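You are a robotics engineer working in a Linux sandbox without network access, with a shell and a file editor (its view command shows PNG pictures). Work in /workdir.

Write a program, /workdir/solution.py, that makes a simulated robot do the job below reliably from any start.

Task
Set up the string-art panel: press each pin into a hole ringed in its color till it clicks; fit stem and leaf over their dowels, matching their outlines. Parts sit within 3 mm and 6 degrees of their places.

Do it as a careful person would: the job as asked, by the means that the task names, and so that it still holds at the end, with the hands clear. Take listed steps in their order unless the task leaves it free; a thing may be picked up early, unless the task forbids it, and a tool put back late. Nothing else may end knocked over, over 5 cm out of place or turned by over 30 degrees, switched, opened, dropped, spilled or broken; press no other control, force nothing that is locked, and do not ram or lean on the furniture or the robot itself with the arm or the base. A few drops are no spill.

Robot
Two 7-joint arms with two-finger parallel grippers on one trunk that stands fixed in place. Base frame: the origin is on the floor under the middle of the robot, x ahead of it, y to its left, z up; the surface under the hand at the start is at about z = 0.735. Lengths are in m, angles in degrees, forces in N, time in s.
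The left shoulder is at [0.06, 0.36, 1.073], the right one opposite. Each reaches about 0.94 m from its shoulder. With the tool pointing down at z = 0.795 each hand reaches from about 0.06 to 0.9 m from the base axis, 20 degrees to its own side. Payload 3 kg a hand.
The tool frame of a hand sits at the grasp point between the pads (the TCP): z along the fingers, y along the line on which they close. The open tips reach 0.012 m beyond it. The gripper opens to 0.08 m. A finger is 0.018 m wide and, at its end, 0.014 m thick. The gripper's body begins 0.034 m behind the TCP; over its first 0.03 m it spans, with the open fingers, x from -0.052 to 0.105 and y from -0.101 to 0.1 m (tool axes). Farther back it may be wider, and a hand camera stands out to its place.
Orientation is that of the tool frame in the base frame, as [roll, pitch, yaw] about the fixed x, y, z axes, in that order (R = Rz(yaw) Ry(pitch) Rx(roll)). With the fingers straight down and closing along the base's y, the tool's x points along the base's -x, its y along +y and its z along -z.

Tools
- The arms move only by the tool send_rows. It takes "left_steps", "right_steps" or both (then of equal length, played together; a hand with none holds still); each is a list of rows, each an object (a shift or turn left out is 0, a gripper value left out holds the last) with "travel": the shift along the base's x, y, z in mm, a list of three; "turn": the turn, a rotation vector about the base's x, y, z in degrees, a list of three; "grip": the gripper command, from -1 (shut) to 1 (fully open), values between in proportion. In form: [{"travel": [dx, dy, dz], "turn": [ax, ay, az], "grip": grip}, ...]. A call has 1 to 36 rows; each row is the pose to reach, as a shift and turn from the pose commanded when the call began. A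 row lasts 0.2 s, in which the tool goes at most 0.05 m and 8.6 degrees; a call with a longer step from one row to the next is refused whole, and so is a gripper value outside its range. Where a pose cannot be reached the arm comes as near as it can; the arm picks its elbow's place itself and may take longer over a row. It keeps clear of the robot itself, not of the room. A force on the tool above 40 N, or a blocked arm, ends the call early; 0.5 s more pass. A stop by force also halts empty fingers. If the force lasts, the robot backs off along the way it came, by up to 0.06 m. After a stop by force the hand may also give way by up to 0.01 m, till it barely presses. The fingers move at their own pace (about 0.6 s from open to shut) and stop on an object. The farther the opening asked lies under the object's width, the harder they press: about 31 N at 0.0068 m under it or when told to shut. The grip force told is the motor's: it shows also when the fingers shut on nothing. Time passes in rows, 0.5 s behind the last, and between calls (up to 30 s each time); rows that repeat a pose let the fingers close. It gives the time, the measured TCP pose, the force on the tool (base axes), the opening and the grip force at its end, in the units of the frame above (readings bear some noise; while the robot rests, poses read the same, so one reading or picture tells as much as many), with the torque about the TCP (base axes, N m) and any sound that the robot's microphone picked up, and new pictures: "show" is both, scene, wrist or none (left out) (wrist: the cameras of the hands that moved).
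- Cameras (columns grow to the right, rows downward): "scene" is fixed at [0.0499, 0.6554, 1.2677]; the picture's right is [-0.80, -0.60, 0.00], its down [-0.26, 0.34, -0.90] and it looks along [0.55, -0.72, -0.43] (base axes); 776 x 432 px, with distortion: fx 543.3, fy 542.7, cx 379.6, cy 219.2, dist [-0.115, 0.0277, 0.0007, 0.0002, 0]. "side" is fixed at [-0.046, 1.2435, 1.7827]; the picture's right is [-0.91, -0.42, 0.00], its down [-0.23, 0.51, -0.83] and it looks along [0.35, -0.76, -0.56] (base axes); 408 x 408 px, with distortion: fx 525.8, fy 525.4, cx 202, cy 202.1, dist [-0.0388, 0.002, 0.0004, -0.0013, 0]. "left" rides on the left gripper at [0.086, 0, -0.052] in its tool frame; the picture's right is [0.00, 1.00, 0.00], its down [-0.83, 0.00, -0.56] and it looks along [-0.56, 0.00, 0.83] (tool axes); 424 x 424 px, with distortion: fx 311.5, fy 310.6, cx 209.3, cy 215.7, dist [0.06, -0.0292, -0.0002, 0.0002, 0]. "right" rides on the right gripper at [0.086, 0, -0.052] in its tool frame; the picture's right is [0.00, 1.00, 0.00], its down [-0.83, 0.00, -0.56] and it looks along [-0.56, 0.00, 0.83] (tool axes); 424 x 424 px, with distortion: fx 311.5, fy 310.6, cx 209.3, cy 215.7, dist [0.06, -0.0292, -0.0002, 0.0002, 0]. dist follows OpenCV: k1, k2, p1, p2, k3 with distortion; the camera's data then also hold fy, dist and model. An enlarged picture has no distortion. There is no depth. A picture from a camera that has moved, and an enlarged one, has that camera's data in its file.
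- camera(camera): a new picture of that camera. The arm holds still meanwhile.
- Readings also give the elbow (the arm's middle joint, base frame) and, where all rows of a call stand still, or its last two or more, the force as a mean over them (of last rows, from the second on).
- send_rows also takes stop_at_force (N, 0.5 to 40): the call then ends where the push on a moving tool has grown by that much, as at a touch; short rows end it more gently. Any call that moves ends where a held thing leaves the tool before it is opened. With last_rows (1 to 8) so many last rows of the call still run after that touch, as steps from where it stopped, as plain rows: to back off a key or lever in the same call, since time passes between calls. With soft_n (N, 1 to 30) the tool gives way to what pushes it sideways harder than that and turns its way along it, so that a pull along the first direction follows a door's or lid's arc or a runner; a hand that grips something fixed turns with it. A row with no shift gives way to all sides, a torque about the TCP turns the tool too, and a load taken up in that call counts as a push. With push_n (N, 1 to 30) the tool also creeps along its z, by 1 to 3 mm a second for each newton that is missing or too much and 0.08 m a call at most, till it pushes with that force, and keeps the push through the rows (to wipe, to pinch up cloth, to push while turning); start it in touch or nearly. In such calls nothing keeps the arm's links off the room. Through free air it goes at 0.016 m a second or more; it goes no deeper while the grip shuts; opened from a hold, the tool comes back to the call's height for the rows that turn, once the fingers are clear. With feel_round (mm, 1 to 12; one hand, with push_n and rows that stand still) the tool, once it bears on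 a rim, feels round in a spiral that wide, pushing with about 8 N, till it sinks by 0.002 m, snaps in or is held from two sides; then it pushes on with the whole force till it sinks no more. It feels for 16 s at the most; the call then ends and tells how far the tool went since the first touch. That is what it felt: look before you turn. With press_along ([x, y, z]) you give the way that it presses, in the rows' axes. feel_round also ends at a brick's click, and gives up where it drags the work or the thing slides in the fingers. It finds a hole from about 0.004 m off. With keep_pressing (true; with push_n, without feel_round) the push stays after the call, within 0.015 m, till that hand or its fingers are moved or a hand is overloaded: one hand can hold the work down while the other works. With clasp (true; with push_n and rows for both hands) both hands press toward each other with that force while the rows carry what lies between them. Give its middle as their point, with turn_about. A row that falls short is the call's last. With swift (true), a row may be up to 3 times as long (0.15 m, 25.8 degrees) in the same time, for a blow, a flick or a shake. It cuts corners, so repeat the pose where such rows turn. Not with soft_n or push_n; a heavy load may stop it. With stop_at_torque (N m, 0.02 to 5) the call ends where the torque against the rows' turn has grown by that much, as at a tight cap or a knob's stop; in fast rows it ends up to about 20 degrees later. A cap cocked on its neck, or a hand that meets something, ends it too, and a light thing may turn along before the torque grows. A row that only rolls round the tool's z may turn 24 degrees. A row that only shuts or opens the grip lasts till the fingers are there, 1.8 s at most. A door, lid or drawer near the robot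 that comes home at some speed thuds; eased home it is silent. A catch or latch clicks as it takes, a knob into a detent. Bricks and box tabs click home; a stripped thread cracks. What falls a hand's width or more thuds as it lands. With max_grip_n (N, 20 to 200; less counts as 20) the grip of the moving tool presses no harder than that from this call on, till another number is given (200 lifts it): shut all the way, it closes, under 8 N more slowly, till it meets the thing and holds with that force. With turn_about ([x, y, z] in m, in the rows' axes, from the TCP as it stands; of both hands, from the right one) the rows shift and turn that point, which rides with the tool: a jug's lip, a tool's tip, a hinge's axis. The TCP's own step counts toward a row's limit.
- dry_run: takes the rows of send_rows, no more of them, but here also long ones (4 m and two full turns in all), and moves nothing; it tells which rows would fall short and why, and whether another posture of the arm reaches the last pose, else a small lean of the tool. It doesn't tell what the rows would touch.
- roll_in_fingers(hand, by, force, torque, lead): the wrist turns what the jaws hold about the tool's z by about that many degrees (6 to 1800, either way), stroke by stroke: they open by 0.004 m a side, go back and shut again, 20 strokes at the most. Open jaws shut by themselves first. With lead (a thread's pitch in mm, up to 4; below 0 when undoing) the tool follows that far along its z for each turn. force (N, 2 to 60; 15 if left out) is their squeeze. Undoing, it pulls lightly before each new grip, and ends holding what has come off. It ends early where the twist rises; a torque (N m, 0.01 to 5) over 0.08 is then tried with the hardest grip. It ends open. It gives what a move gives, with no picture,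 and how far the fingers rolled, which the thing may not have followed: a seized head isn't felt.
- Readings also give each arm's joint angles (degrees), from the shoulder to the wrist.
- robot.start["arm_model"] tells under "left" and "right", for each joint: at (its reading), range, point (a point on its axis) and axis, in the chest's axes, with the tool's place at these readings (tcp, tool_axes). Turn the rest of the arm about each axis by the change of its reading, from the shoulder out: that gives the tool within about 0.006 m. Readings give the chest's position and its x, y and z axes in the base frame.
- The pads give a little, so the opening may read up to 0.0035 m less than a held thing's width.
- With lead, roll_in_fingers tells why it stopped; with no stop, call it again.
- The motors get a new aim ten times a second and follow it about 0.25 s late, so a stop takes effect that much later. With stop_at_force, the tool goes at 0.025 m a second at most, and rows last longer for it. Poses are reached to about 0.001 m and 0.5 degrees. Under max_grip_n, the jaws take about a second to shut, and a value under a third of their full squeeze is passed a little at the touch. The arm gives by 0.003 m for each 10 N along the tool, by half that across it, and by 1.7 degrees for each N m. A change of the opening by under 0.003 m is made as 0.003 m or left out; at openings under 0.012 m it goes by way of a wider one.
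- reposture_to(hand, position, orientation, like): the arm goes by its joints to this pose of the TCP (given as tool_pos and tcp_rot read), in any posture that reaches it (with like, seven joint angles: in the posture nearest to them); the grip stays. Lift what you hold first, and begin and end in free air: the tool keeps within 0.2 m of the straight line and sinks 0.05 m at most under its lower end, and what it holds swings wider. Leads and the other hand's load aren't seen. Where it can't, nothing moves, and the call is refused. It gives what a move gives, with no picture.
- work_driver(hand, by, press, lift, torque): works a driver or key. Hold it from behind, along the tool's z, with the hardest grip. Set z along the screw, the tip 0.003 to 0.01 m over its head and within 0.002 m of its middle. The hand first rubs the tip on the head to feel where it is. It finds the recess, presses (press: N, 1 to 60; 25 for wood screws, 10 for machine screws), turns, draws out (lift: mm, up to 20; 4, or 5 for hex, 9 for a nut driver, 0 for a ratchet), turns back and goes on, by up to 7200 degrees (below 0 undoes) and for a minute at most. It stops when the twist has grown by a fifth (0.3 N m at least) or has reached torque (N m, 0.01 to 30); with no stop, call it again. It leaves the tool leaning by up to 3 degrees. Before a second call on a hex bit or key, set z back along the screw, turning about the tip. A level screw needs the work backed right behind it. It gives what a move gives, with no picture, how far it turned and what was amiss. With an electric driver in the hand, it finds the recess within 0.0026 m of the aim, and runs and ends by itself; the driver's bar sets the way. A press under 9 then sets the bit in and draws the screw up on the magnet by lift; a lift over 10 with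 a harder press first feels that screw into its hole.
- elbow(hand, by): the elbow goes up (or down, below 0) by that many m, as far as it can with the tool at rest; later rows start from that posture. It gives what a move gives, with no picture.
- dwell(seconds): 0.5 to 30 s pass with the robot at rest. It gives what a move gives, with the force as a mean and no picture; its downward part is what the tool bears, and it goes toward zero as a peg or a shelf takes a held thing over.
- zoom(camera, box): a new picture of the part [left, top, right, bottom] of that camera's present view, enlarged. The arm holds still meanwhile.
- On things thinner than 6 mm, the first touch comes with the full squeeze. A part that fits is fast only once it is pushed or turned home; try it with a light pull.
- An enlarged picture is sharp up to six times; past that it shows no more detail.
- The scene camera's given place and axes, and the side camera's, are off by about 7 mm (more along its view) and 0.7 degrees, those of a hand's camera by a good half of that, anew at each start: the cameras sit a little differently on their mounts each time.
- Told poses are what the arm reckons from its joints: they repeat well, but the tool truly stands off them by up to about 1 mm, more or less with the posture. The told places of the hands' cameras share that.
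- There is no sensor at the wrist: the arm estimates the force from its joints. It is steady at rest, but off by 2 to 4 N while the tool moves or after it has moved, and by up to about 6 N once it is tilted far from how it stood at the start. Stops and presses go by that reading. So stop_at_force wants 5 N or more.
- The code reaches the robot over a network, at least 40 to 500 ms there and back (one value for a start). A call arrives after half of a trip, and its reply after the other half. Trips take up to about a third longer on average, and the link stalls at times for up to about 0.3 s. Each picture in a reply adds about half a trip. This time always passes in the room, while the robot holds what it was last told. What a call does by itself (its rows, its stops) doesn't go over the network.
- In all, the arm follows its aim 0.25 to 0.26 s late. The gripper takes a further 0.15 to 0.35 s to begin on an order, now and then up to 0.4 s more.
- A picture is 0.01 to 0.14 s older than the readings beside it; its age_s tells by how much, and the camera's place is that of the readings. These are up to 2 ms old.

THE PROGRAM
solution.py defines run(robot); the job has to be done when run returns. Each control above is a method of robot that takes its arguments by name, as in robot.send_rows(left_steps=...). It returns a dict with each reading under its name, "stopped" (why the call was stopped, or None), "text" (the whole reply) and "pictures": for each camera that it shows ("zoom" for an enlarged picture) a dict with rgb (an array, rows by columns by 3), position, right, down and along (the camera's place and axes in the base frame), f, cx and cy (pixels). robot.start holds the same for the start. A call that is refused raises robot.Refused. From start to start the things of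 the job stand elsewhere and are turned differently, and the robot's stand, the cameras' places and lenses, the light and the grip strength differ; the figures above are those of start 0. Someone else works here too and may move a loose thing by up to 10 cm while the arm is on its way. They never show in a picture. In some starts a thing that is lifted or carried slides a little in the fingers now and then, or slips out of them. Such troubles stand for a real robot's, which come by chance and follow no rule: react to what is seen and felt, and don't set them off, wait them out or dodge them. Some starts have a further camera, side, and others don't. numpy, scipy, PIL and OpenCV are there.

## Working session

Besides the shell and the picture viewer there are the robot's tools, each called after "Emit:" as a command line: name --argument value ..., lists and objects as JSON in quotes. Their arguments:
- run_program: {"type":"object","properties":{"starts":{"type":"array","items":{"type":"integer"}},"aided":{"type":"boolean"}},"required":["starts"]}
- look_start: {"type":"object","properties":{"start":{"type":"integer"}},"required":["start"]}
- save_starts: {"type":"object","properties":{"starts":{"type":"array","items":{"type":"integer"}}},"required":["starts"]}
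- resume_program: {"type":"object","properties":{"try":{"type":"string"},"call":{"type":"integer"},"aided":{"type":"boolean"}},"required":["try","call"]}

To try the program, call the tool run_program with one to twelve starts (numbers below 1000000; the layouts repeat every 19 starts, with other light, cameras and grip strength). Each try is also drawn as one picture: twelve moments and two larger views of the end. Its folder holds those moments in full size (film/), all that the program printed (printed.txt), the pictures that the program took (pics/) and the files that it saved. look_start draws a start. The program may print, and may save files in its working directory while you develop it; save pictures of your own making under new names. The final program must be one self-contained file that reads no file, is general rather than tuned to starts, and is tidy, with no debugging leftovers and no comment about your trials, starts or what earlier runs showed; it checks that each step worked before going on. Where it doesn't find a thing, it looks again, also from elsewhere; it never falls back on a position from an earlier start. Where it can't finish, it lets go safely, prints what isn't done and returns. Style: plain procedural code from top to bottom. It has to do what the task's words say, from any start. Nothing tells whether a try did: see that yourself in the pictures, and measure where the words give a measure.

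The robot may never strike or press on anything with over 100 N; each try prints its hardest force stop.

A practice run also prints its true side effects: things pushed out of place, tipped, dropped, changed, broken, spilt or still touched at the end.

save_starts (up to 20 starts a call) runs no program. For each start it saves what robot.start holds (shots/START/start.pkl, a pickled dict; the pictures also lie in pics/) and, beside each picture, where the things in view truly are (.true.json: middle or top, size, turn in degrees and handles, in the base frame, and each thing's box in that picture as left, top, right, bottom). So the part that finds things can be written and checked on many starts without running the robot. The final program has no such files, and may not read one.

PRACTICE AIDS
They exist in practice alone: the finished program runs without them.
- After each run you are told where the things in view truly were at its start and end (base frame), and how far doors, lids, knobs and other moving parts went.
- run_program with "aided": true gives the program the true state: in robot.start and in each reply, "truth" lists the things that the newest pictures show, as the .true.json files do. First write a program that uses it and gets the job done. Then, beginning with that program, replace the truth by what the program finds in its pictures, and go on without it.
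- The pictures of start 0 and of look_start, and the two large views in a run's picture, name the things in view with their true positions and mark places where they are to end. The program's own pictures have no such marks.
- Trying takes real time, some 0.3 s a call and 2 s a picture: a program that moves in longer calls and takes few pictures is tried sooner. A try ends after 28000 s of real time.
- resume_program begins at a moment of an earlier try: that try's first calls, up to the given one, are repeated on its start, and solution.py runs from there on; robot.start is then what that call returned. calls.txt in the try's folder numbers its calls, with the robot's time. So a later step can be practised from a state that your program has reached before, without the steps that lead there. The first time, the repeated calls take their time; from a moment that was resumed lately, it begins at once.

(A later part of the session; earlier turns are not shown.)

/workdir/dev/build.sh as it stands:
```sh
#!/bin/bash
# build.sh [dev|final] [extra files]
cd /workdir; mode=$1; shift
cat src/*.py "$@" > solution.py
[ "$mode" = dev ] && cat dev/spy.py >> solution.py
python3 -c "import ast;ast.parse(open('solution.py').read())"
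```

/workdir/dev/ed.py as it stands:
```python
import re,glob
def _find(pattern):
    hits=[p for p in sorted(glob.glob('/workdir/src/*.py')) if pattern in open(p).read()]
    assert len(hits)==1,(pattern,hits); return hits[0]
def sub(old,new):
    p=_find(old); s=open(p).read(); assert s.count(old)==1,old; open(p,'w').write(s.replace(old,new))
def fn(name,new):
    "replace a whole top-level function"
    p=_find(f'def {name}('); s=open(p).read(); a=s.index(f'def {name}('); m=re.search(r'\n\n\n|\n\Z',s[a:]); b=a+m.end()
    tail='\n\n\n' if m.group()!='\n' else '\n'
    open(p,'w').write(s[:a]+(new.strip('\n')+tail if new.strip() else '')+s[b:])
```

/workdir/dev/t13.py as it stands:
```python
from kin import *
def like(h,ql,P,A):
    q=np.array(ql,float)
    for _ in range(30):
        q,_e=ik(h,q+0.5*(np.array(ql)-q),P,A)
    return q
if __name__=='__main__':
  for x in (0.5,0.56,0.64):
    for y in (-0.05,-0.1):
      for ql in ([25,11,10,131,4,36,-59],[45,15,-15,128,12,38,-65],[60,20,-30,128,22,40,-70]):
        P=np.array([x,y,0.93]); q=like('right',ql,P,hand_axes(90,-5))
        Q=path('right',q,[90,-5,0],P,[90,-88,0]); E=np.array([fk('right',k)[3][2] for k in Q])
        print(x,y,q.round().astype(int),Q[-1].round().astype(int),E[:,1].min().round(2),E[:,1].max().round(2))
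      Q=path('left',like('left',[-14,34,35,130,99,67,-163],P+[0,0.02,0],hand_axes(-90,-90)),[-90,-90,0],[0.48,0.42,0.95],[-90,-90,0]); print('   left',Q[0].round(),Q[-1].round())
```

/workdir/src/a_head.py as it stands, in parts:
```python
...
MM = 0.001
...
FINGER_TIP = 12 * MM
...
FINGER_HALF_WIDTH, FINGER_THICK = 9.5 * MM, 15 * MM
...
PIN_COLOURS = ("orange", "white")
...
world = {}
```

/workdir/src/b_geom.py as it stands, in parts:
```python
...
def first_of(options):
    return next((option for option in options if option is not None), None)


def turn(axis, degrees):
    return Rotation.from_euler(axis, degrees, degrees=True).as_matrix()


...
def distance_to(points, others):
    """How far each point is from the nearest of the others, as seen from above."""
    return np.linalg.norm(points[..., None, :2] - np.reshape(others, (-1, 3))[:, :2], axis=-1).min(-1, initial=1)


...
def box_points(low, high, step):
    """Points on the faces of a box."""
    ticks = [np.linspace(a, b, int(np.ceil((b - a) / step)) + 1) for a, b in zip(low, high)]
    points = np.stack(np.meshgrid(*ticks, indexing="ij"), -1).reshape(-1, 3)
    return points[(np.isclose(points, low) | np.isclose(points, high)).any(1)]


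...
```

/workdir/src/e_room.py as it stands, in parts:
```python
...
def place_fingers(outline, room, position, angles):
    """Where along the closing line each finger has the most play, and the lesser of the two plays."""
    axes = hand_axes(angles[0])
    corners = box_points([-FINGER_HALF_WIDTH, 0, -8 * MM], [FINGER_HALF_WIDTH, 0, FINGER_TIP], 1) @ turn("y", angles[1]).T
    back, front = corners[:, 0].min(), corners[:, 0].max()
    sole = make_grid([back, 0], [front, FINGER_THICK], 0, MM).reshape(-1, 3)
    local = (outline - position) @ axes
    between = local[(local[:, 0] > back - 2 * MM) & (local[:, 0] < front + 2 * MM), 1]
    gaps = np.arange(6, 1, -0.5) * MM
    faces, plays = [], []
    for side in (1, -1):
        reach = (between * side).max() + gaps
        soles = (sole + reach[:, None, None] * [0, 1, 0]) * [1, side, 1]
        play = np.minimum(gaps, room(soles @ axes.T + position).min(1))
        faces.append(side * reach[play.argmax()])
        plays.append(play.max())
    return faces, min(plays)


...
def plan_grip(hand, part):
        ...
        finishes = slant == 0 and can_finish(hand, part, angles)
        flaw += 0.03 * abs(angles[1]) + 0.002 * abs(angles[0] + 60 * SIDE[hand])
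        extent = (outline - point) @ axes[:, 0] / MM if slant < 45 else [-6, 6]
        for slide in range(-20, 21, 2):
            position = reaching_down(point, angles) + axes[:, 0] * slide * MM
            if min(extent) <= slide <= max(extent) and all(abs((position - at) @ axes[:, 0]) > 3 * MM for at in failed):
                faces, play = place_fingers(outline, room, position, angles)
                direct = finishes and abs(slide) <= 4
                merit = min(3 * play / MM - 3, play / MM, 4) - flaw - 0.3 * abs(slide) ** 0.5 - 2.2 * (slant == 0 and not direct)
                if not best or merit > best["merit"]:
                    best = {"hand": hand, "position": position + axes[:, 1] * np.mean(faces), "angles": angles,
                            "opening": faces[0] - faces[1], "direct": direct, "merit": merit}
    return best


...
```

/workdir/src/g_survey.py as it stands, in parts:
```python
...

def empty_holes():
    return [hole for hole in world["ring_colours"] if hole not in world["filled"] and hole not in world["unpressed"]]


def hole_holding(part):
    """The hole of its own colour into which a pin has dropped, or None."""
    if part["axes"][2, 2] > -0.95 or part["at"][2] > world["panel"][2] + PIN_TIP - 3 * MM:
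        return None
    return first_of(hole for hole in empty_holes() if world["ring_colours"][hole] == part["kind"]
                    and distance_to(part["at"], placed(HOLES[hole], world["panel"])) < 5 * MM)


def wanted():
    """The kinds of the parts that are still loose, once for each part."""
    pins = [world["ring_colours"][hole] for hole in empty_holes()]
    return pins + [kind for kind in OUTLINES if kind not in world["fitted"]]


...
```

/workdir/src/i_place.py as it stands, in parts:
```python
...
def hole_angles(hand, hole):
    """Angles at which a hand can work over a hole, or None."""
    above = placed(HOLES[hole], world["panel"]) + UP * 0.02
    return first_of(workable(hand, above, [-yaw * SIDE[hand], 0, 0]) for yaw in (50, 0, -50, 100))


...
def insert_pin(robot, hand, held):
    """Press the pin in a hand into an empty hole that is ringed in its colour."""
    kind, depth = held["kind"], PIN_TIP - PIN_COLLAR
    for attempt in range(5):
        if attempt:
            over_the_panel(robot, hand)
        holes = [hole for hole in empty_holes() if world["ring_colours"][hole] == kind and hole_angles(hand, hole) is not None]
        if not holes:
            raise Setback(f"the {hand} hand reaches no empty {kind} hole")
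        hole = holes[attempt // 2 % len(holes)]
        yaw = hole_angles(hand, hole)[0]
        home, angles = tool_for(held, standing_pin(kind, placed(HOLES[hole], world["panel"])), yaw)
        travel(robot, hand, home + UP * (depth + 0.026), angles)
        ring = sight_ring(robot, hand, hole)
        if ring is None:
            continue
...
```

```bash
cd /workdir/dev; python3 - <<'E'
from ed import *
sub('''    corners = box_points([-FINGER_HALF_WIDTH, 0, -8 * MM], [FINGER_HALF_WIDTH, 0, FINGER_TIP], 1) @ turn("y", angles[1]).T
    back, front = corners[:, 0].min(), corners[:, 0].max()
''','''    corners = box_points([-FINGER_HALF_WIDTH, 0, -8 * MM], [FINGER_HALF_WIDTH, 0, FINGER_TIP], 1)
    back, front = np.sort(corners @ turn("y", angles[1])[0])[[0, -1]]
''')
sub('''                merit = min(3 * play / MM - 3, play / MM, 4) - flaw - 0.3 * abs(slide) ** 0.5 - 2.2 * (slant == 0 and not direct)
''','''                merit = (min(3 * play / MM - 3, play / MM, 4) - flaw - 0.3 * abs(slide) ** 0.5
                         - 2.2 * (slant == 0 and not direct))
''')
sub('''        holes = [hole for hole in empty_holes() if world["ring_colours"][hole] == kind and hole_angles(hand, hole) is not None]
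''','''        holes = [hole for hole in empty_holes(kind) if hole_angles(hand, hole) is not None]
''')
fn('empty_holes','''
def empty_holes(kind):
    return [hole for hole, colour in world["ring_colours"].items()
            if colour == kind and hole not in world["filled"] and hole not in world["unpressed"]]
''')
sub('''    return first_of(hole for hole in empty_holes() if world["ring_colours"][hole] == part["kind"]
                    and distance_to(''','''    return first_of(hole for hole in empty_holes(part["kind"])
                    if distance_to(''')
sub('''    pins = [world["ring_colours"][hole] for hole in empty_holes()]
''','''    pins = [kind for kind in PIN_COLOURS for _ in empty_holes(kind)]
''')
E
cd ..; grep -n "empty_holes" src/*.py | cut -c1-140; dev/build.sh dev; cd dev; python3 fake.py 3 15
```

```text
src/g_survey.py:53:def empty_holes(kind):
src/g_survey.py:62:    return first_of(hole for hole in empty_holes(part["kind"])
src/g_survey.py:68:    pins = [kind for kind in PIN_COLOURS for _ in empty_holes(kind)]
src/i_place.py:119:        holes = [hole for hole in empty_holes(kind) if hole_angles(hand, hole) is not None]
3 [] calls 432 rows 2531 tucks 11 moved 6 listed 12 [('r', 0.63, -0.38), ('r', 0.63, -0.38), ('l', 0.6, 0.06), ('r', 0.63, -0.38), ('r', 0.5, -0.38), ('r', 0.63, -0.38)]
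15 [] calls 389 rows 2241 tucks 11 moved 3 listed 13 [('r', 0.55, -0.26), ('r', 0.55, -0.26), ('l', 0.44, -0.26)]
```

Emit:
run_program --starts '[22,28,35,36,24,32,41,47]' --aided true

```text
start 22: the program ran to its end; ended at 1132 s after 670 calls; force stops 0; side effects: none; picture: runs/021_start22/film.png
truly, at the start (base frame, m): string-art panel middle [0.562, -0.224, 0.749], turned -89.0 degrees; stem cutout middle [0.55, -0.427, 0.741], turned 46.0 degrees; leaf cutout middle [0.707, -0.074, 0.741], turned 81.0 degrees; string pin middle [0.752, 0.025, 0.741], turned -137.0 degrees; string pin middle [0.702, -0.167, 0.741], turned 147.0 degrees; string pin middle [0.394, -0.295, 0.741], turned -107.0 degrees; string pin middle [0.691, 0.002, 0.741], turned -57.0 degrees; string pin middle [0.405, -0.239, 0.741], turned 111.0 degrees; string pin middle [0.381, 0.082, 0.741], turned -158.0 degrees; string pin middle [0.401, -0.111, 0.741], turned -170.0 degrees; string pin middle [0.4, -0.023, 0.741], turned -59.0 degrees; string pin middle [0.536, 0.056, 0.741], turned -102.0 degrees; string pin middle [0.666, -0.051, 0.741], turned 7.0 degrees; nail tin middle [0.458, 0.1, 0.743], turned -6.0 degrees; floss pack middle [0.553, 0.102, 0.743], turned 7.0 degrees; pin holder middle [0.551, -0.019, 0.745], turned -89.0 degrees
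truly, at the end (base frame, m): string-art panel middle [0.562, -0.225, 0.749], turned -89.0 degrees; stem cutout middle [0.628, -0.223, 0.759], turned -89.0 degrees; leaf cutout middle [0.633, -0.273, 0.759], turned -64.0 degrees; string pin middle [0.566, -0.163, 0.758], turned -113.0 degrees; string pin middle [0.503, -0.288, 0.758], turned 61.0 degrees; string pin middle [0.588, -0.248, 0.757], turned -115.0 degrees; string pin middle [0.587, -0.201, 0.757], turned -119.0 degrees; string pin middle [0.536, -0.302, 0.758], turned 62.0 degrees; string pin middle [0.48, -0.204, 0.758], turned 60.0 degrees; string pin middle [0.482, -0.251, 0.758], turned 61.0 degrees; string pin middle [0.569, -0.286, 0.758], turned 38.0 degrees; string pin middle [0.5, -0.165, 0.757], turned -149.0 degrees; string pin middle [0.532, -0.15, 0.757], turned -4.0 degrees; kit box left back ear middle [0.455, 0.446, 0.736], turned to 0.0 degrees (shut 90.0, open 0.0); kit box left side middle [0.455, 0.343, 0.736], turned to -0.0 degrees (shut 90.0, open 0.0); kit box back wall middle [0.558, 0.446, 0.736], turned to -0.0 degrees (shut 90.0, open 0.0)
truly, parts that move: kit box left back ear turns from 90 (shut) to 0 (open) degrees: 0 at the start, 0 to 0 on the way, 0 at the end; kit box left side turns from 90 (shut) to 0 (open) degrees: -0 at the start, -0 to -0 on the way, -0 at the end; kit box back wall turns from 90 (shut) to 0 (open) degrees: -0 at the start, -0 to -0 on the way, -0 at the end; kit box left front ear turns from 90 (shut) to 0 (open) degrees: -0 at the start, -0 to -0 on the way, -0 at the end; kit box inner wall turns from 90 (shut) to 0 (open) degrees: -0 at the start, -0 to -0 on the way, -0 at the end; kit box right front ear turns from 90 (shut) to 0 (open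) degrees: -0 at the start, -0 to -0 on the way, -0 at the end; kit box wall top turns from 90 (shut) to 0 (open) degrees: -0 at the start, -0 to -0 on the way, -0 at the end
The panel is set up.

start 28: the program ran to its end; ended at 974 s after 615 calls; force stops 0; side effects: none; picture: runs/021_start28/film.png
truly, at the start (base frame, m): string-art panel middle [0.568, -0.09, 0.749], turned -90.0 degrees; stem cutout middle [0.467, -0.264, 0.741], turned 84.0 degrees; leaf cutout middle [0.413, -0.339, 0.741], turned 27.0 degrees; string pin middle [0.398, -0.117, 0.741], turned 75.0 degrees; string pin middle [0.418, -0.185, 0.741], turned -120.0 degrees; string pin middle [0.616, 0.041, 0.741], turned -139.0 degrees; string pin middle [0.393, -0.013, 0.741], turned 168.0 degrees; string pin middle [0.713, -0.113, 0.741], turned -41.0 degrees; string pin middle [0.441, 0.076, 0.741], turned 48.0 degrees; string pin middle [0.524, 0.154, 0.741], turned 146.0 degrees; string pin middle [0.705, 0.025, 0.741], turned -49.0 degrees; string pin middle [0.397, 0.036, 0.741], turned -57.0 degrees; string pin middle [0.393, 0.136, 0.741], turned -4.0 degrees; nail tin middle [0.458, 0.2, 0.743], turned -6.0 degrees; floss pack middle [0.553, 0.202, 0.743], turned 7.0 degrees; pin holder middle [0.548, 0.09, 0.745], turned -90.0 degrees
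truly, at the end (base frame, m): string-art panel middle [0.569, -0.088, 0.749], turned -90.0 degrees; stem cutout middle [0.636, -0.088, 0.759], turned -90.0 degrees; leaf cutout middle [0.639, -0.137, 0.759], turned -65.0 degrees; string pin middle [0.487, -0.113, 0.758], turned 61.0 degrees; string pin middle [0.574, -0.15, 0.758], turned -141.0 degrees; string pin middle [0.507, -0.027, 0.758], turned -145.0 degrees; string pin middle [0.594, -0.065, 0.758], turned 61.0 degrees; string pin middle [0.594, -0.112, 0.758], turned 28.0 degrees; string pin middle [0.54, -0.013, 0.758], turned 57.0 degrees; string pin middle [0.573, -0.027, 0.758], turned -141.0 degrees; string pin middle [0.508, -0.15, 0.758], turned -118.0 degrees; string pin middle [0.541, -0.165, 0.757], turned 20.0 degrees; string pin middle [0.487, -0.066, 0.758], turned 28.0 degrees; kit box left side middle [0.455, 0.443, 0.736], turned to -0.0 degrees (shut 90.0, open 0.0); kit box left front ear middle [0.455, 0.341, 0.736], turned to -0.0 degrees (shut 90.0, open 0.0); kit box middle [0.558, 0.443, 0.736], turned 0.0 degrees
truly, parts that move: kit box left side turns from 90 (shut) to 0 (open) degrees: -0 at the start, -0 to -0 on the way, -0 at the end; kit box left front ear turns from 90 (shut) to 0 (open) degrees: -0 at the start, -0 to -0 on the way, -0 at the end; kit box inner wall turns from 90 (shut) to 0 (open) degrees: -0 at the start, -0 to -0 on the way, -0 at the end
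Setback: the fingers missed the stem part
The panel is set up.

start 35: the program ran to its end; ended at 1160 s after 656 calls; force stops 0; side effects: none; picture: runs/021_start35/film.png
truly, at the start (base frame, m): string-art panel middle [0.568, -0.09, 0.749], turned -90.0 degrees; stem cutout middle [0.492, -0.256, 0.741], turned 119.0 degrees; leaf cutout middle [0.467, -0.346, 0.741], turned -105.0 degrees; string pin middle [0.587, 0.146, 0.741], turned -65.0 degrees; string pin middle [0.39, -0.215, 0.741], turned -51.0 degrees; string pin middle [0.387, -0.005, 0.741], turned 158.0 degrees; string pin middle [0.422, -0.074, 0.741], turned -51.0 degrees; string pin middle [0.726, -0.092, 0.741], turned 175.0 degrees; string pin middle [0.396, -0.136, 0.741], turned 169.0 degrees; string pin middle [0.735, -0.158, 0.741], turned 101.0 degrees; string pin middle [0.694, 0.072, 0.741], turned -76.0 degrees; string pin middle [0.617, -0.324, 0.741], turned -64.0 degrees; string pin middle [0.411, 0.109, 0.741], turned -154.0 degrees; floss pack middle [0.553, 0.202, 0.743], turned 7.0 degrees; kit box inner wall middle [0.558, 0.281, 0.736], turned to -0.0 degrees (shut 90.0, open 0.0); pumpkin plaque middle [0.654, 0.201, 0.743], turned -10.0 degrees
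truly, at the end (base frame, m): string-art panel middle [0.574, -0.089, 0.749], turned -90.0 degrees; stem cutout middle [0.641, -0.087, 0.759], turned -90.0 degrees; leaf cutout middle [0.644, -0.138, 0.759], turned 115.0 degrees; string pin middle [0.579, -0.027, 0.758], turned 21.0 degrees; string pin middle [0.546, -0.013, 0.757], turned 31.0 degrees; string pin middle [0.493, -0.113, 0.757], turned -159.0 degrees; string pin middle [0.599, -0.065, 0.757], turned 15.0 degrees; string pin middle [0.599, -0.112, 0.759], turned 9.0 degrees; string pin middle [0.579, -0.15, 0.757], turned -156.0 degrees; string pin middle [0.513, -0.027, 0.758], turned 61.0 degrees; string pin middle [0.493, -0.066, 0.758], turned 29.0 degrees; string pin middle [0.546, -0.165, 0.758], turned -145.0 degrees; string pin middle [0.513, -0.15, 0.758], turned -136.0 degrees; kit box left side middle [0.455, 0.443, 0.736], turned to -0.0 degrees (shut 90.0, open 0.0); kit box left front ear middle [0.455, 0.341, 0.736], turned to -0.0 degrees (shut 90.0, open 0.0); kit box middle [0.558, 0.443, 0.736], turned 0.0 degrees
truly, parts that move: kit box inner wall turns from 90 (shut) to 0 (open) degrees: -0 at the start, -0 to -0 on the way, -0 at the end; kit box left side turns from 90 (shut) to 0 (open) degrees: -0 at the start, -0 to -0 on the way, -0 at the end; kit box left front ear turns from 90 (shut) to 0 (open) degrees: -0 at the start, -0 to -0 on the way, -0 at the end
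Setback: the orange part has slipped out of the fingers
The panel is set up.

start 36: the program ran to its end; ended at 1239 s after 705 calls; force stops 0; side effects: none; picture: runs/021_start36/film.png
truly, at the start (base frame, m): string-art panel middle [0.668, -0.09, 0.749], turned -90.0 degrees; stem cutout middle [0.586, -0.395, 0.741], turned -1.0 degrees; leaf cutout middle [0.753, -0.275, 0.741], turned 178.0 degrees; string pin middle [0.514, -0.016, 0.741], turned 123.0 degrees; string pin middle [0.82, 0.048, 0.741], turned -7.0 degrees; string pin middle [0.641, -0.245, 0.741], turned 31.0 degrees; string pin middle [0.652, 0.033, 0.741], turned -55.0 degrees; string pin middle [0.493, -0.206, 0.741], turned 126.0 degrees; string pin middle [0.5, 0.07, 0.741], turned -92.0 degrees; string pin middle [0.809, -0.024, 0.741], turned -141.0 degrees; string pin middle [0.779, 0.134, 0.741], turned -118.0 degrees; string pin middle [0.556, -0.233, 0.741], turned -160.0 degrees; string pin middle [0.512, 0.024, 0.741], turned -67.0 degrees; nail tin middle [0.558, 0.2, 0.743], turned -6.0 degrees; kit box left front ear middle [0.555, 0.341, 0.736], turned to -0.0 degrees (shut 90.0, open 0.0); floss pack middle [0.653, 0.202, 0.743], turned 7.0 degrees
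truly, at the end (base frame, m): string-art panel middle [0.662, -0.101, 0.749], turned -92.0 degrees; stem cutout middle [0.728, -0.101, 0.759], turned -92.0 degrees; leaf cutout middle [0.731, -0.152, 0.759], turned -66.0 degrees; string pin middle [0.632, -0.176, 0.758], turned 59.0 degrees; string pin middle [0.581, -0.075, 0.758], turned 26.0 degrees; string pin middle [0.668, -0.039, 0.758], turned 54.0 degrees; string pin middle [0.688, -0.078, 0.758], turned 24.0 degrees; string pin middle [0.686, -0.125, 0.758], turned 41.0 degrees; string pin middle [0.665, -0.162, 0.758], turned -154.0 degrees; string pin middle [0.58, -0.122, 0.758], turned -125.0 degrees; string pin middle [0.636, -0.024, 0.758], turned -151.0 degrees; string pin middle [0.602, -0.037, 0.758], turned 178.0 degrees; string pin middle [0.599, -0.16, 0.758], turned 33.0 degrees; kit box left side middle [0.555, 0.443, 0.736], turned to -0.0 degrees (shut 90.0, open 0.0); kit box left front ear middle [0.555, 0.341, 0.736], turned to -0.0 degrees (shut 90.0, open 0.0); kit box middle [0.658, 0.443, 0.736], turned 0.0 degrees
truly, parts that move: kit box left front ear turns from 90 (shut) to 0 (open) degrees: -0 at the start, -0 to -0 on the way, -0 at the end; kit box left side turns from 90 (shut) to 0 (open) degrees: -0 at the start, -0 to -0 on the way, -0 at the end
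Setback: the orange part has slipped out of the fingers
Setback: the orange part has slipped out of the fingers
The panel is set up.

start 24: the program ran to its end; ended at 967 s after 588 calls; force stops 0; side effects: none; picture: runs/021_start24/film.png
truly, at the start (base frame, m): string-art panel middle [0.574, -0.131, 0.749], turned -90.0 degrees; stem cutout middle [0.637, -0.318, 0.741], turned -97.0 degrees; leaf cutout middle [0.418, -0.291, 0.741], turned 66.0 degrees; string pin middle [0.497, -0.282, 0.741], turned -146.0 degrees; string pin middle [0.407, 0.069, 0.741], turned 167.0 degrees; string pin middle [0.429, -0.088, 0.741], turned -106.0 degrees; string pin middle [0.381, 0.015, 0.741], turned -135.0 degrees; string pin middle [0.494, 0.006, 0.741], turned -75.0 degrees; string pin middle [0.441, -0.148, 0.741], turned 134.0 degrees; string pin middle [0.403, -0.153, 0.741], turned -138.0 degrees; string pin middle [0.429, -0.031, 0.741], turned 160.0 degrees; string pin middle [0.697, 0.1, 0.741], turned -63.0 degrees; string pin middle [0.719, -0.044, 0.741], turned 169.0 degrees; pin holder middle [0.548, 0.09, 0.745], turned -90.0 degrees; nail tin middle [0.458, 0.2, 0.743], turned -6.0 degrees; floss pack middle [0.553, 0.202, 0.743], turned 7.0 degrees
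truly, at the end (base frame, m): string-art panel middle [0.582, -0.128, 0.749], turned -89.0 degrees; stem cutout middle [0.649, -0.125, 0.759], turned -89.0 degrees; leaf cutout middle [0.653, -0.176, 0.759], turned -64.0 degrees; string pin middle [0.586, -0.066, 0.758], turned -118.0 degrees; string pin middle [0.607, -0.104, 0.758], turned 54.0 degrees; string pin middle [0.608, -0.151, 0.757], turned -137.0 degrees; string pin middle [0.523, -0.191, 0.758], turned -149.0 degrees; string pin middle [0.52, -0.068, 0.758], turned 39.0 degrees; string pin middle [0.553, -0.052, 0.758], turned 46.0 degrees; string pin middle [0.556, -0.204, 0.758], turned -150.0 degrees; string pin middle [0.588, -0.189, 0.758], turned -142.0 degrees; string pin middle [0.501, -0.153, 0.758], turned -146.0 degrees; string pin middle [0.501, -0.106, 0.758], turned -159.0 degrees; kit box left side middle [0.455, 0.443, 0.736], turned to -0.0 degrees (shut 90.0, open 0.0); kit box left front ear middle [0.455, 0.341, 0.736], turned to -0.0 degrees (shut 90.0, open 0.0); kit box middle [0.558, 0.443, 0.736], turned 0.0 degrees
truly, parts that move: kit box left side turns from 90 (shut) to 0 (open) degrees: -0 at the start, -0 to -0 on the way, -0 at the end; kit box left front ear turns from 90 (shut) to 0 (open) degrees: -0 at the start, -0 to -0 on the way, -0 at the end; kit box inner wall turns from 90 (shut) to 0 (open) degrees: -0 at the start, -0 to -0 on the way, -0 at the end
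Setback: the stem part doesn't show under the hand
The panel is set up.

start 32: the program ran to its end; ended at 955 s after 554 calls; force stops 0; side effects: none; picture: runs/021_start32/film.png
truly, at the start (base frame, m): string-art panel middle [0.568, -0.14, 0.749], turned -90.0 degrees; stem cutout middle [0.442, -0.307, 0.741], turned 95.0 degrees; leaf cutout middle [0.506, -0.422, 0.741], turned -131.0 degrees; string pin middle [0.399, -0.12, 0.741], turned -67.0 degrees; string pin middle [0.561, -0.336, 0.741], turned 90.0 degrees; string pin middle [0.421, -0.04, 0.741], turned -113.0 degrees; string pin middle [0.68, 0.099, 0.741], turned 170.0 degrees; string pin middle [0.383, 0.068, 0.741], turned -79.0 degrees; string pin middle [0.618, -0.296, 0.741], turned -33.0 degrees; string pin middle [0.684, -0.008, 0.741], turned 53.0 degrees; string pin middle [0.422, -0.177, 0.741], turned -110.0 degrees; string pin middle [0.373, -0.02, 0.741], turned -139.0 degrees; string pin middle [0.387, 0.023, 0.741], turned -158.0 degrees; kit box inner wall middle [0.558, 0.231, 0.736], turned to -0.0 degrees (shut 90.0, open 0.0); floss pack middle [0.553, 0.152, 0.743], turned 7.0 degrees; kit box wall top middle [0.558, 0.26, 0.736], turned to -0.0 degrees (shut 90.0, open 0.0)
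truly, at the end (base frame, m): string-art panel middle [0.568, -0.14, 0.749], turned -90.0 degrees; stem cutout middle [0.634, -0.14, 0.759], turned -90.0 degrees; leaf cutout middle [0.638, -0.19, 0.759], turned 115.0 degrees; string pin middle [0.593, -0.164, 0.758], turned 38.0 degrees; string pin middle [0.487, -0.116, 0.758], turned 61.0 degrees; string pin middle [0.487, -0.163, 0.759], turned -150.0 degrees; string pin middle [0.54, -0.064, 0.758], turned -155.0 degrees; string pin middle [0.573, -0.079, 0.758], turned 39.0 degrees; string pin middle [0.573, -0.202, 0.757], turned 40.0 degrees; string pin middle [0.507, -0.078, 0.758], turned 60.0 degrees; string pin middle [0.507, -0.201, 0.758], turned -121.0 degrees; string pin middle [0.54, -0.216, 0.758], turned -117.0 degrees; string pin middle [0.594, -0.117, 0.758], turned -119.0 degrees; kit box left side middle [0.455, 0.393, 0.736], turned to -0.0 degrees (shut 90.0, open 0.0); kit box left back ear middle [0.455, 0.496, 0.736], turned to 0.0 degrees (shut 90.0, open 0.0); kit box middle [0.558, 0.393, 0.736], turned 0.0 degrees
truly, parts that move: kit box inner wall turns from 90 (shut) to 0 (open) degrees: -0 at the start, -0 to -0 on the way, -0 at the end; kit box wall top turns from 90 (shut) to 0 (open) degrees: -0 at the start, -0 to -0 on the way, -0 at the end; kit box left side turns from 90 (shut) to 0 (open) degrees: -0 at the start, -0 to -0 on the way, -0 at the end; kit box left front ear turns from 90 (shut) to 0 (open) degrees: -0 at the start, -0 to -0 on the way, -0 at the end; kit box right front ear turns from 90 (shut) to 0 (open) degrees: -0 at the start, -0 to -0 on the way, -0 at the end; kit box left back ear turns from 90 (shut) to 0 (open) degrees: 0 at the start, 0 to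 0 on the way, 0 at the end
The panel is set up.

start 41: the program ran to its end; ended at 1354 s after 754 calls; force stops 0; side effects: none; picture: runs/021_start41/film.png
truly, at the start (base frame, m): string-art panel middle [0.562, -0.224, 0.749], turned -89.0 degrees; stem cutout middle [0.55, -0.427, 0.741], turned 46.0 degrees; leaf cutout middle [0.707, -0.074, 0.741], turned 81.0 degrees; string pin middle [0.752, 0.025, 0.741], turned -137.0 degrees; string pin middle [0.702, -0.167, 0.741], turned 147.0 degrees; string pin middle [0.394, -0.295, 0.741], turned -107.0 degrees; string pin middle [0.691, 0.002, 0.741], turned -57.0 degrees; string pin middle [0.405, -0.239, 0.741], turned 111.0 degrees; string pin middle [0.381, 0.082, 0.741], turned -158.0 degrees; string pin middle [0.401, -0.111, 0.741], turned -170.0 degrees; string pin middle [0.4, -0.023, 0.741], turned -59.0 degrees; string pin middle [0.536, 0.056, 0.741], turned -102.0 degrees; string pin middle [0.666, -0.051, 0.741], turned 7.0 degrees; floss pack middle [0.553, 0.102, 0.743], turned 7.0 degrees; pumpkin plaque middle [0.654, 0.101, 0.743], turned -10.0 degrees; kit box inner wall middle [0.558, 0.181, 0.736], turned to -0.0 degrees (shut 90.0, open 0.0)
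truly, at the end (base frame, m): string-art panel middle [0.568, -0.224, 0.749], turned -87.0 degrees; stem cutout middle [0.634, -0.22, 0.759], turned -87.0 degrees; leaf cutout middle [0.64, -0.271, 0.759], turned -62.0 degrees; string pin middle [0.57, -0.163, 0.758], turned -114.0 degrees; string pin middle [0.51, -0.289, 0.758], turned 64.0 degrees; string pin middle [0.594, -0.246, 0.758], turned -117.0 degrees; string pin middle [0.536, -0.15, 0.758], turned -100.0 degrees; string pin middle [0.544, -0.302, 0.758], turned 58.0 degrees; string pin middle [0.485, -0.205, 0.759], turned 54.0 degrees; string pin middle [0.488, -0.252, 0.758], turned 63.0 degrees; string pin middle [0.576, -0.285, 0.758], turned 40.0 degrees; string pin middle [0.504, -0.166, 0.758], turned -163.0 degrees; string pin middle [0.592, -0.2, 0.758], turned -4.0 degrees; kit box left back ear middle [0.455, 0.446, 0.736], turned to 0.0 degrees (shut 90.0, open 0.0); kit box left side middle [0.455, 0.343, 0.736], turned to -0.0 degrees (shut 90.0, open 0.0); kit box back wall middle [0.558, 0.446, 0.736], turned to -0.0 degrees (shut 90.0, open 0.0)
truly, parts that move: kit box inner wall turns from 90 (shut) to 0 (open) degrees: -0 at the start, -0 to -0 on the way, -0 at the end; kit box left back ear turns from 90 (shut) to 0 (open) degrees: 0 at the start, 0 to 0 on the way, 0 at the end; kit box left side turns from 90 (shut) to 0 (open) degrees: -0 at the start, -0 to -0 on the way, -0 at the end; kit box back wall turns from 90 (shut) to 0 (open) degrees: -0 at the start, -0 to -0 on the way, -0 at the end; kit box left front ear turns from 90 (shut) to 0 (open) degrees: -0 at the start, -0 to -0 on the way, -0 at the end; kit box wall top turns from 90 (shut) to 0 (open) degrees: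 -0 at the start, -0 to -0 on the way, -0 at the end; kit box right front ear turns from 90 (shut) to 0 (open) degrees: -0 at the start, -0 to -0 on the way, -0 at the end
Setback: the white part has slipped out of the fingers
Setback: the white part has slipped out of the fingers
The panel is set up.

start 47: the program ran to its end; ended at 1145 s after 650 calls; force stops 0; side effects: none; picture: runs/021_start47/film.png
truly, at the start (base frame, m): string-art panel middle [0.568, -0.09, 0.749], turned -90.0 degrees; stem cutout middle [0.467, -0.264, 0.741], turned 84.0 degrees; leaf cutout middle [0.413, -0.339, 0.741], turned 27.0 degrees; string pin middle [0.398, -0.117, 0.741], turned 75.0 degrees; string pin middle [0.418, -0.185, 0.741], turned -120.0 degrees; string pin middle [0.616, 0.041, 0.741], turned -139.0 degrees; string pin middle [0.393, -0.013, 0.741], turned 168.0 degrees; string pin middle [0.713, -0.113, 0.741], turned -41.0 degrees; string pin middle [0.441, 0.076, 0.741], turned 48.0 degrees; string pin middle [0.524, 0.154, 0.741], turned 146.0 degrees; string pin middle [0.705, 0.025, 0.741], turned -49.0 degrees; string pin middle [0.397, 0.036, 0.741], turned -57.0 degrees; string pin middle [0.393, 0.136, 0.741], turned -4.0 degrees; nail tin middle [0.458, 0.2, 0.743], turned -6.0 degrees; floss pack middle [0.553, 0.202, 0.743], turned 7.0 degrees; kit box inner wall middle [0.558, 0.281, 0.736], turned to -0.0 degrees (shut 90.0, open 0.0)
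truly, at the end (base frame, m): string-art panel middle [0.572, -0.091, 0.749], turned -91.0 degrees; stem cutout middle [0.639, -0.092, 0.759], turned -91.0 degrees; leaf cutout middle [0.64, -0.142, 0.759], turned -67.0 degrees; string pin middle [0.542, -0.167, 0.758], turned 41.0 degrees; string pin middle [0.575, -0.153, 0.758], turned -142.0 degrees; string pin middle [0.49, -0.113, 0.758], turned -124.0 degrees; string pin middle [0.51, -0.151, 0.757], turned 60.0 degrees; string pin middle [0.578, -0.03, 0.757], turned 29.0 degrees; string pin middle [0.491, -0.066, 0.758], turned 57.0 degrees; string pin middle [0.513, -0.028, 0.758], turned -143.0 degrees; string pin middle [0.546, -0.015, 0.758], turned -118.0 degrees; string pin middle [0.597, -0.115, 0.758], turned 34.0 degrees; string pin middle [0.598, -0.068, 0.758], turned -129.0 degrees; kit box left side middle [0.455, 0.443, 0.736], turned to -0.0 degrees (shut 90.0, open 0.0); kit box left front ear middle [0.455, 0.341, 0.736], turned to -0.0 degrees (shut 90.0, open 0.0); kit box middle [0.558, 0.443, 0.736], turned 0.0 degrees
truly, parts that move: kit box inner wall turns from 90 (shut) to 0 (open) degrees: -0 at the start, -0 to -0 on the way, -0 at the end; kit box left side turns from 90 (shut) to 0 (open) degrees: -0 at the start, -0 to -0 on the way, -0 at the end; kit box left front ear turns from 90 (shut) to 0 (open) degrees: -0 at the start, -0 to -0 on the way, -0 at the end
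Setback: the white part doesn't show under the hand
Setback: the orange part has slipped out of the fingers
Setback: the orange part has slipped out of the fingers
The panel is set up.
```

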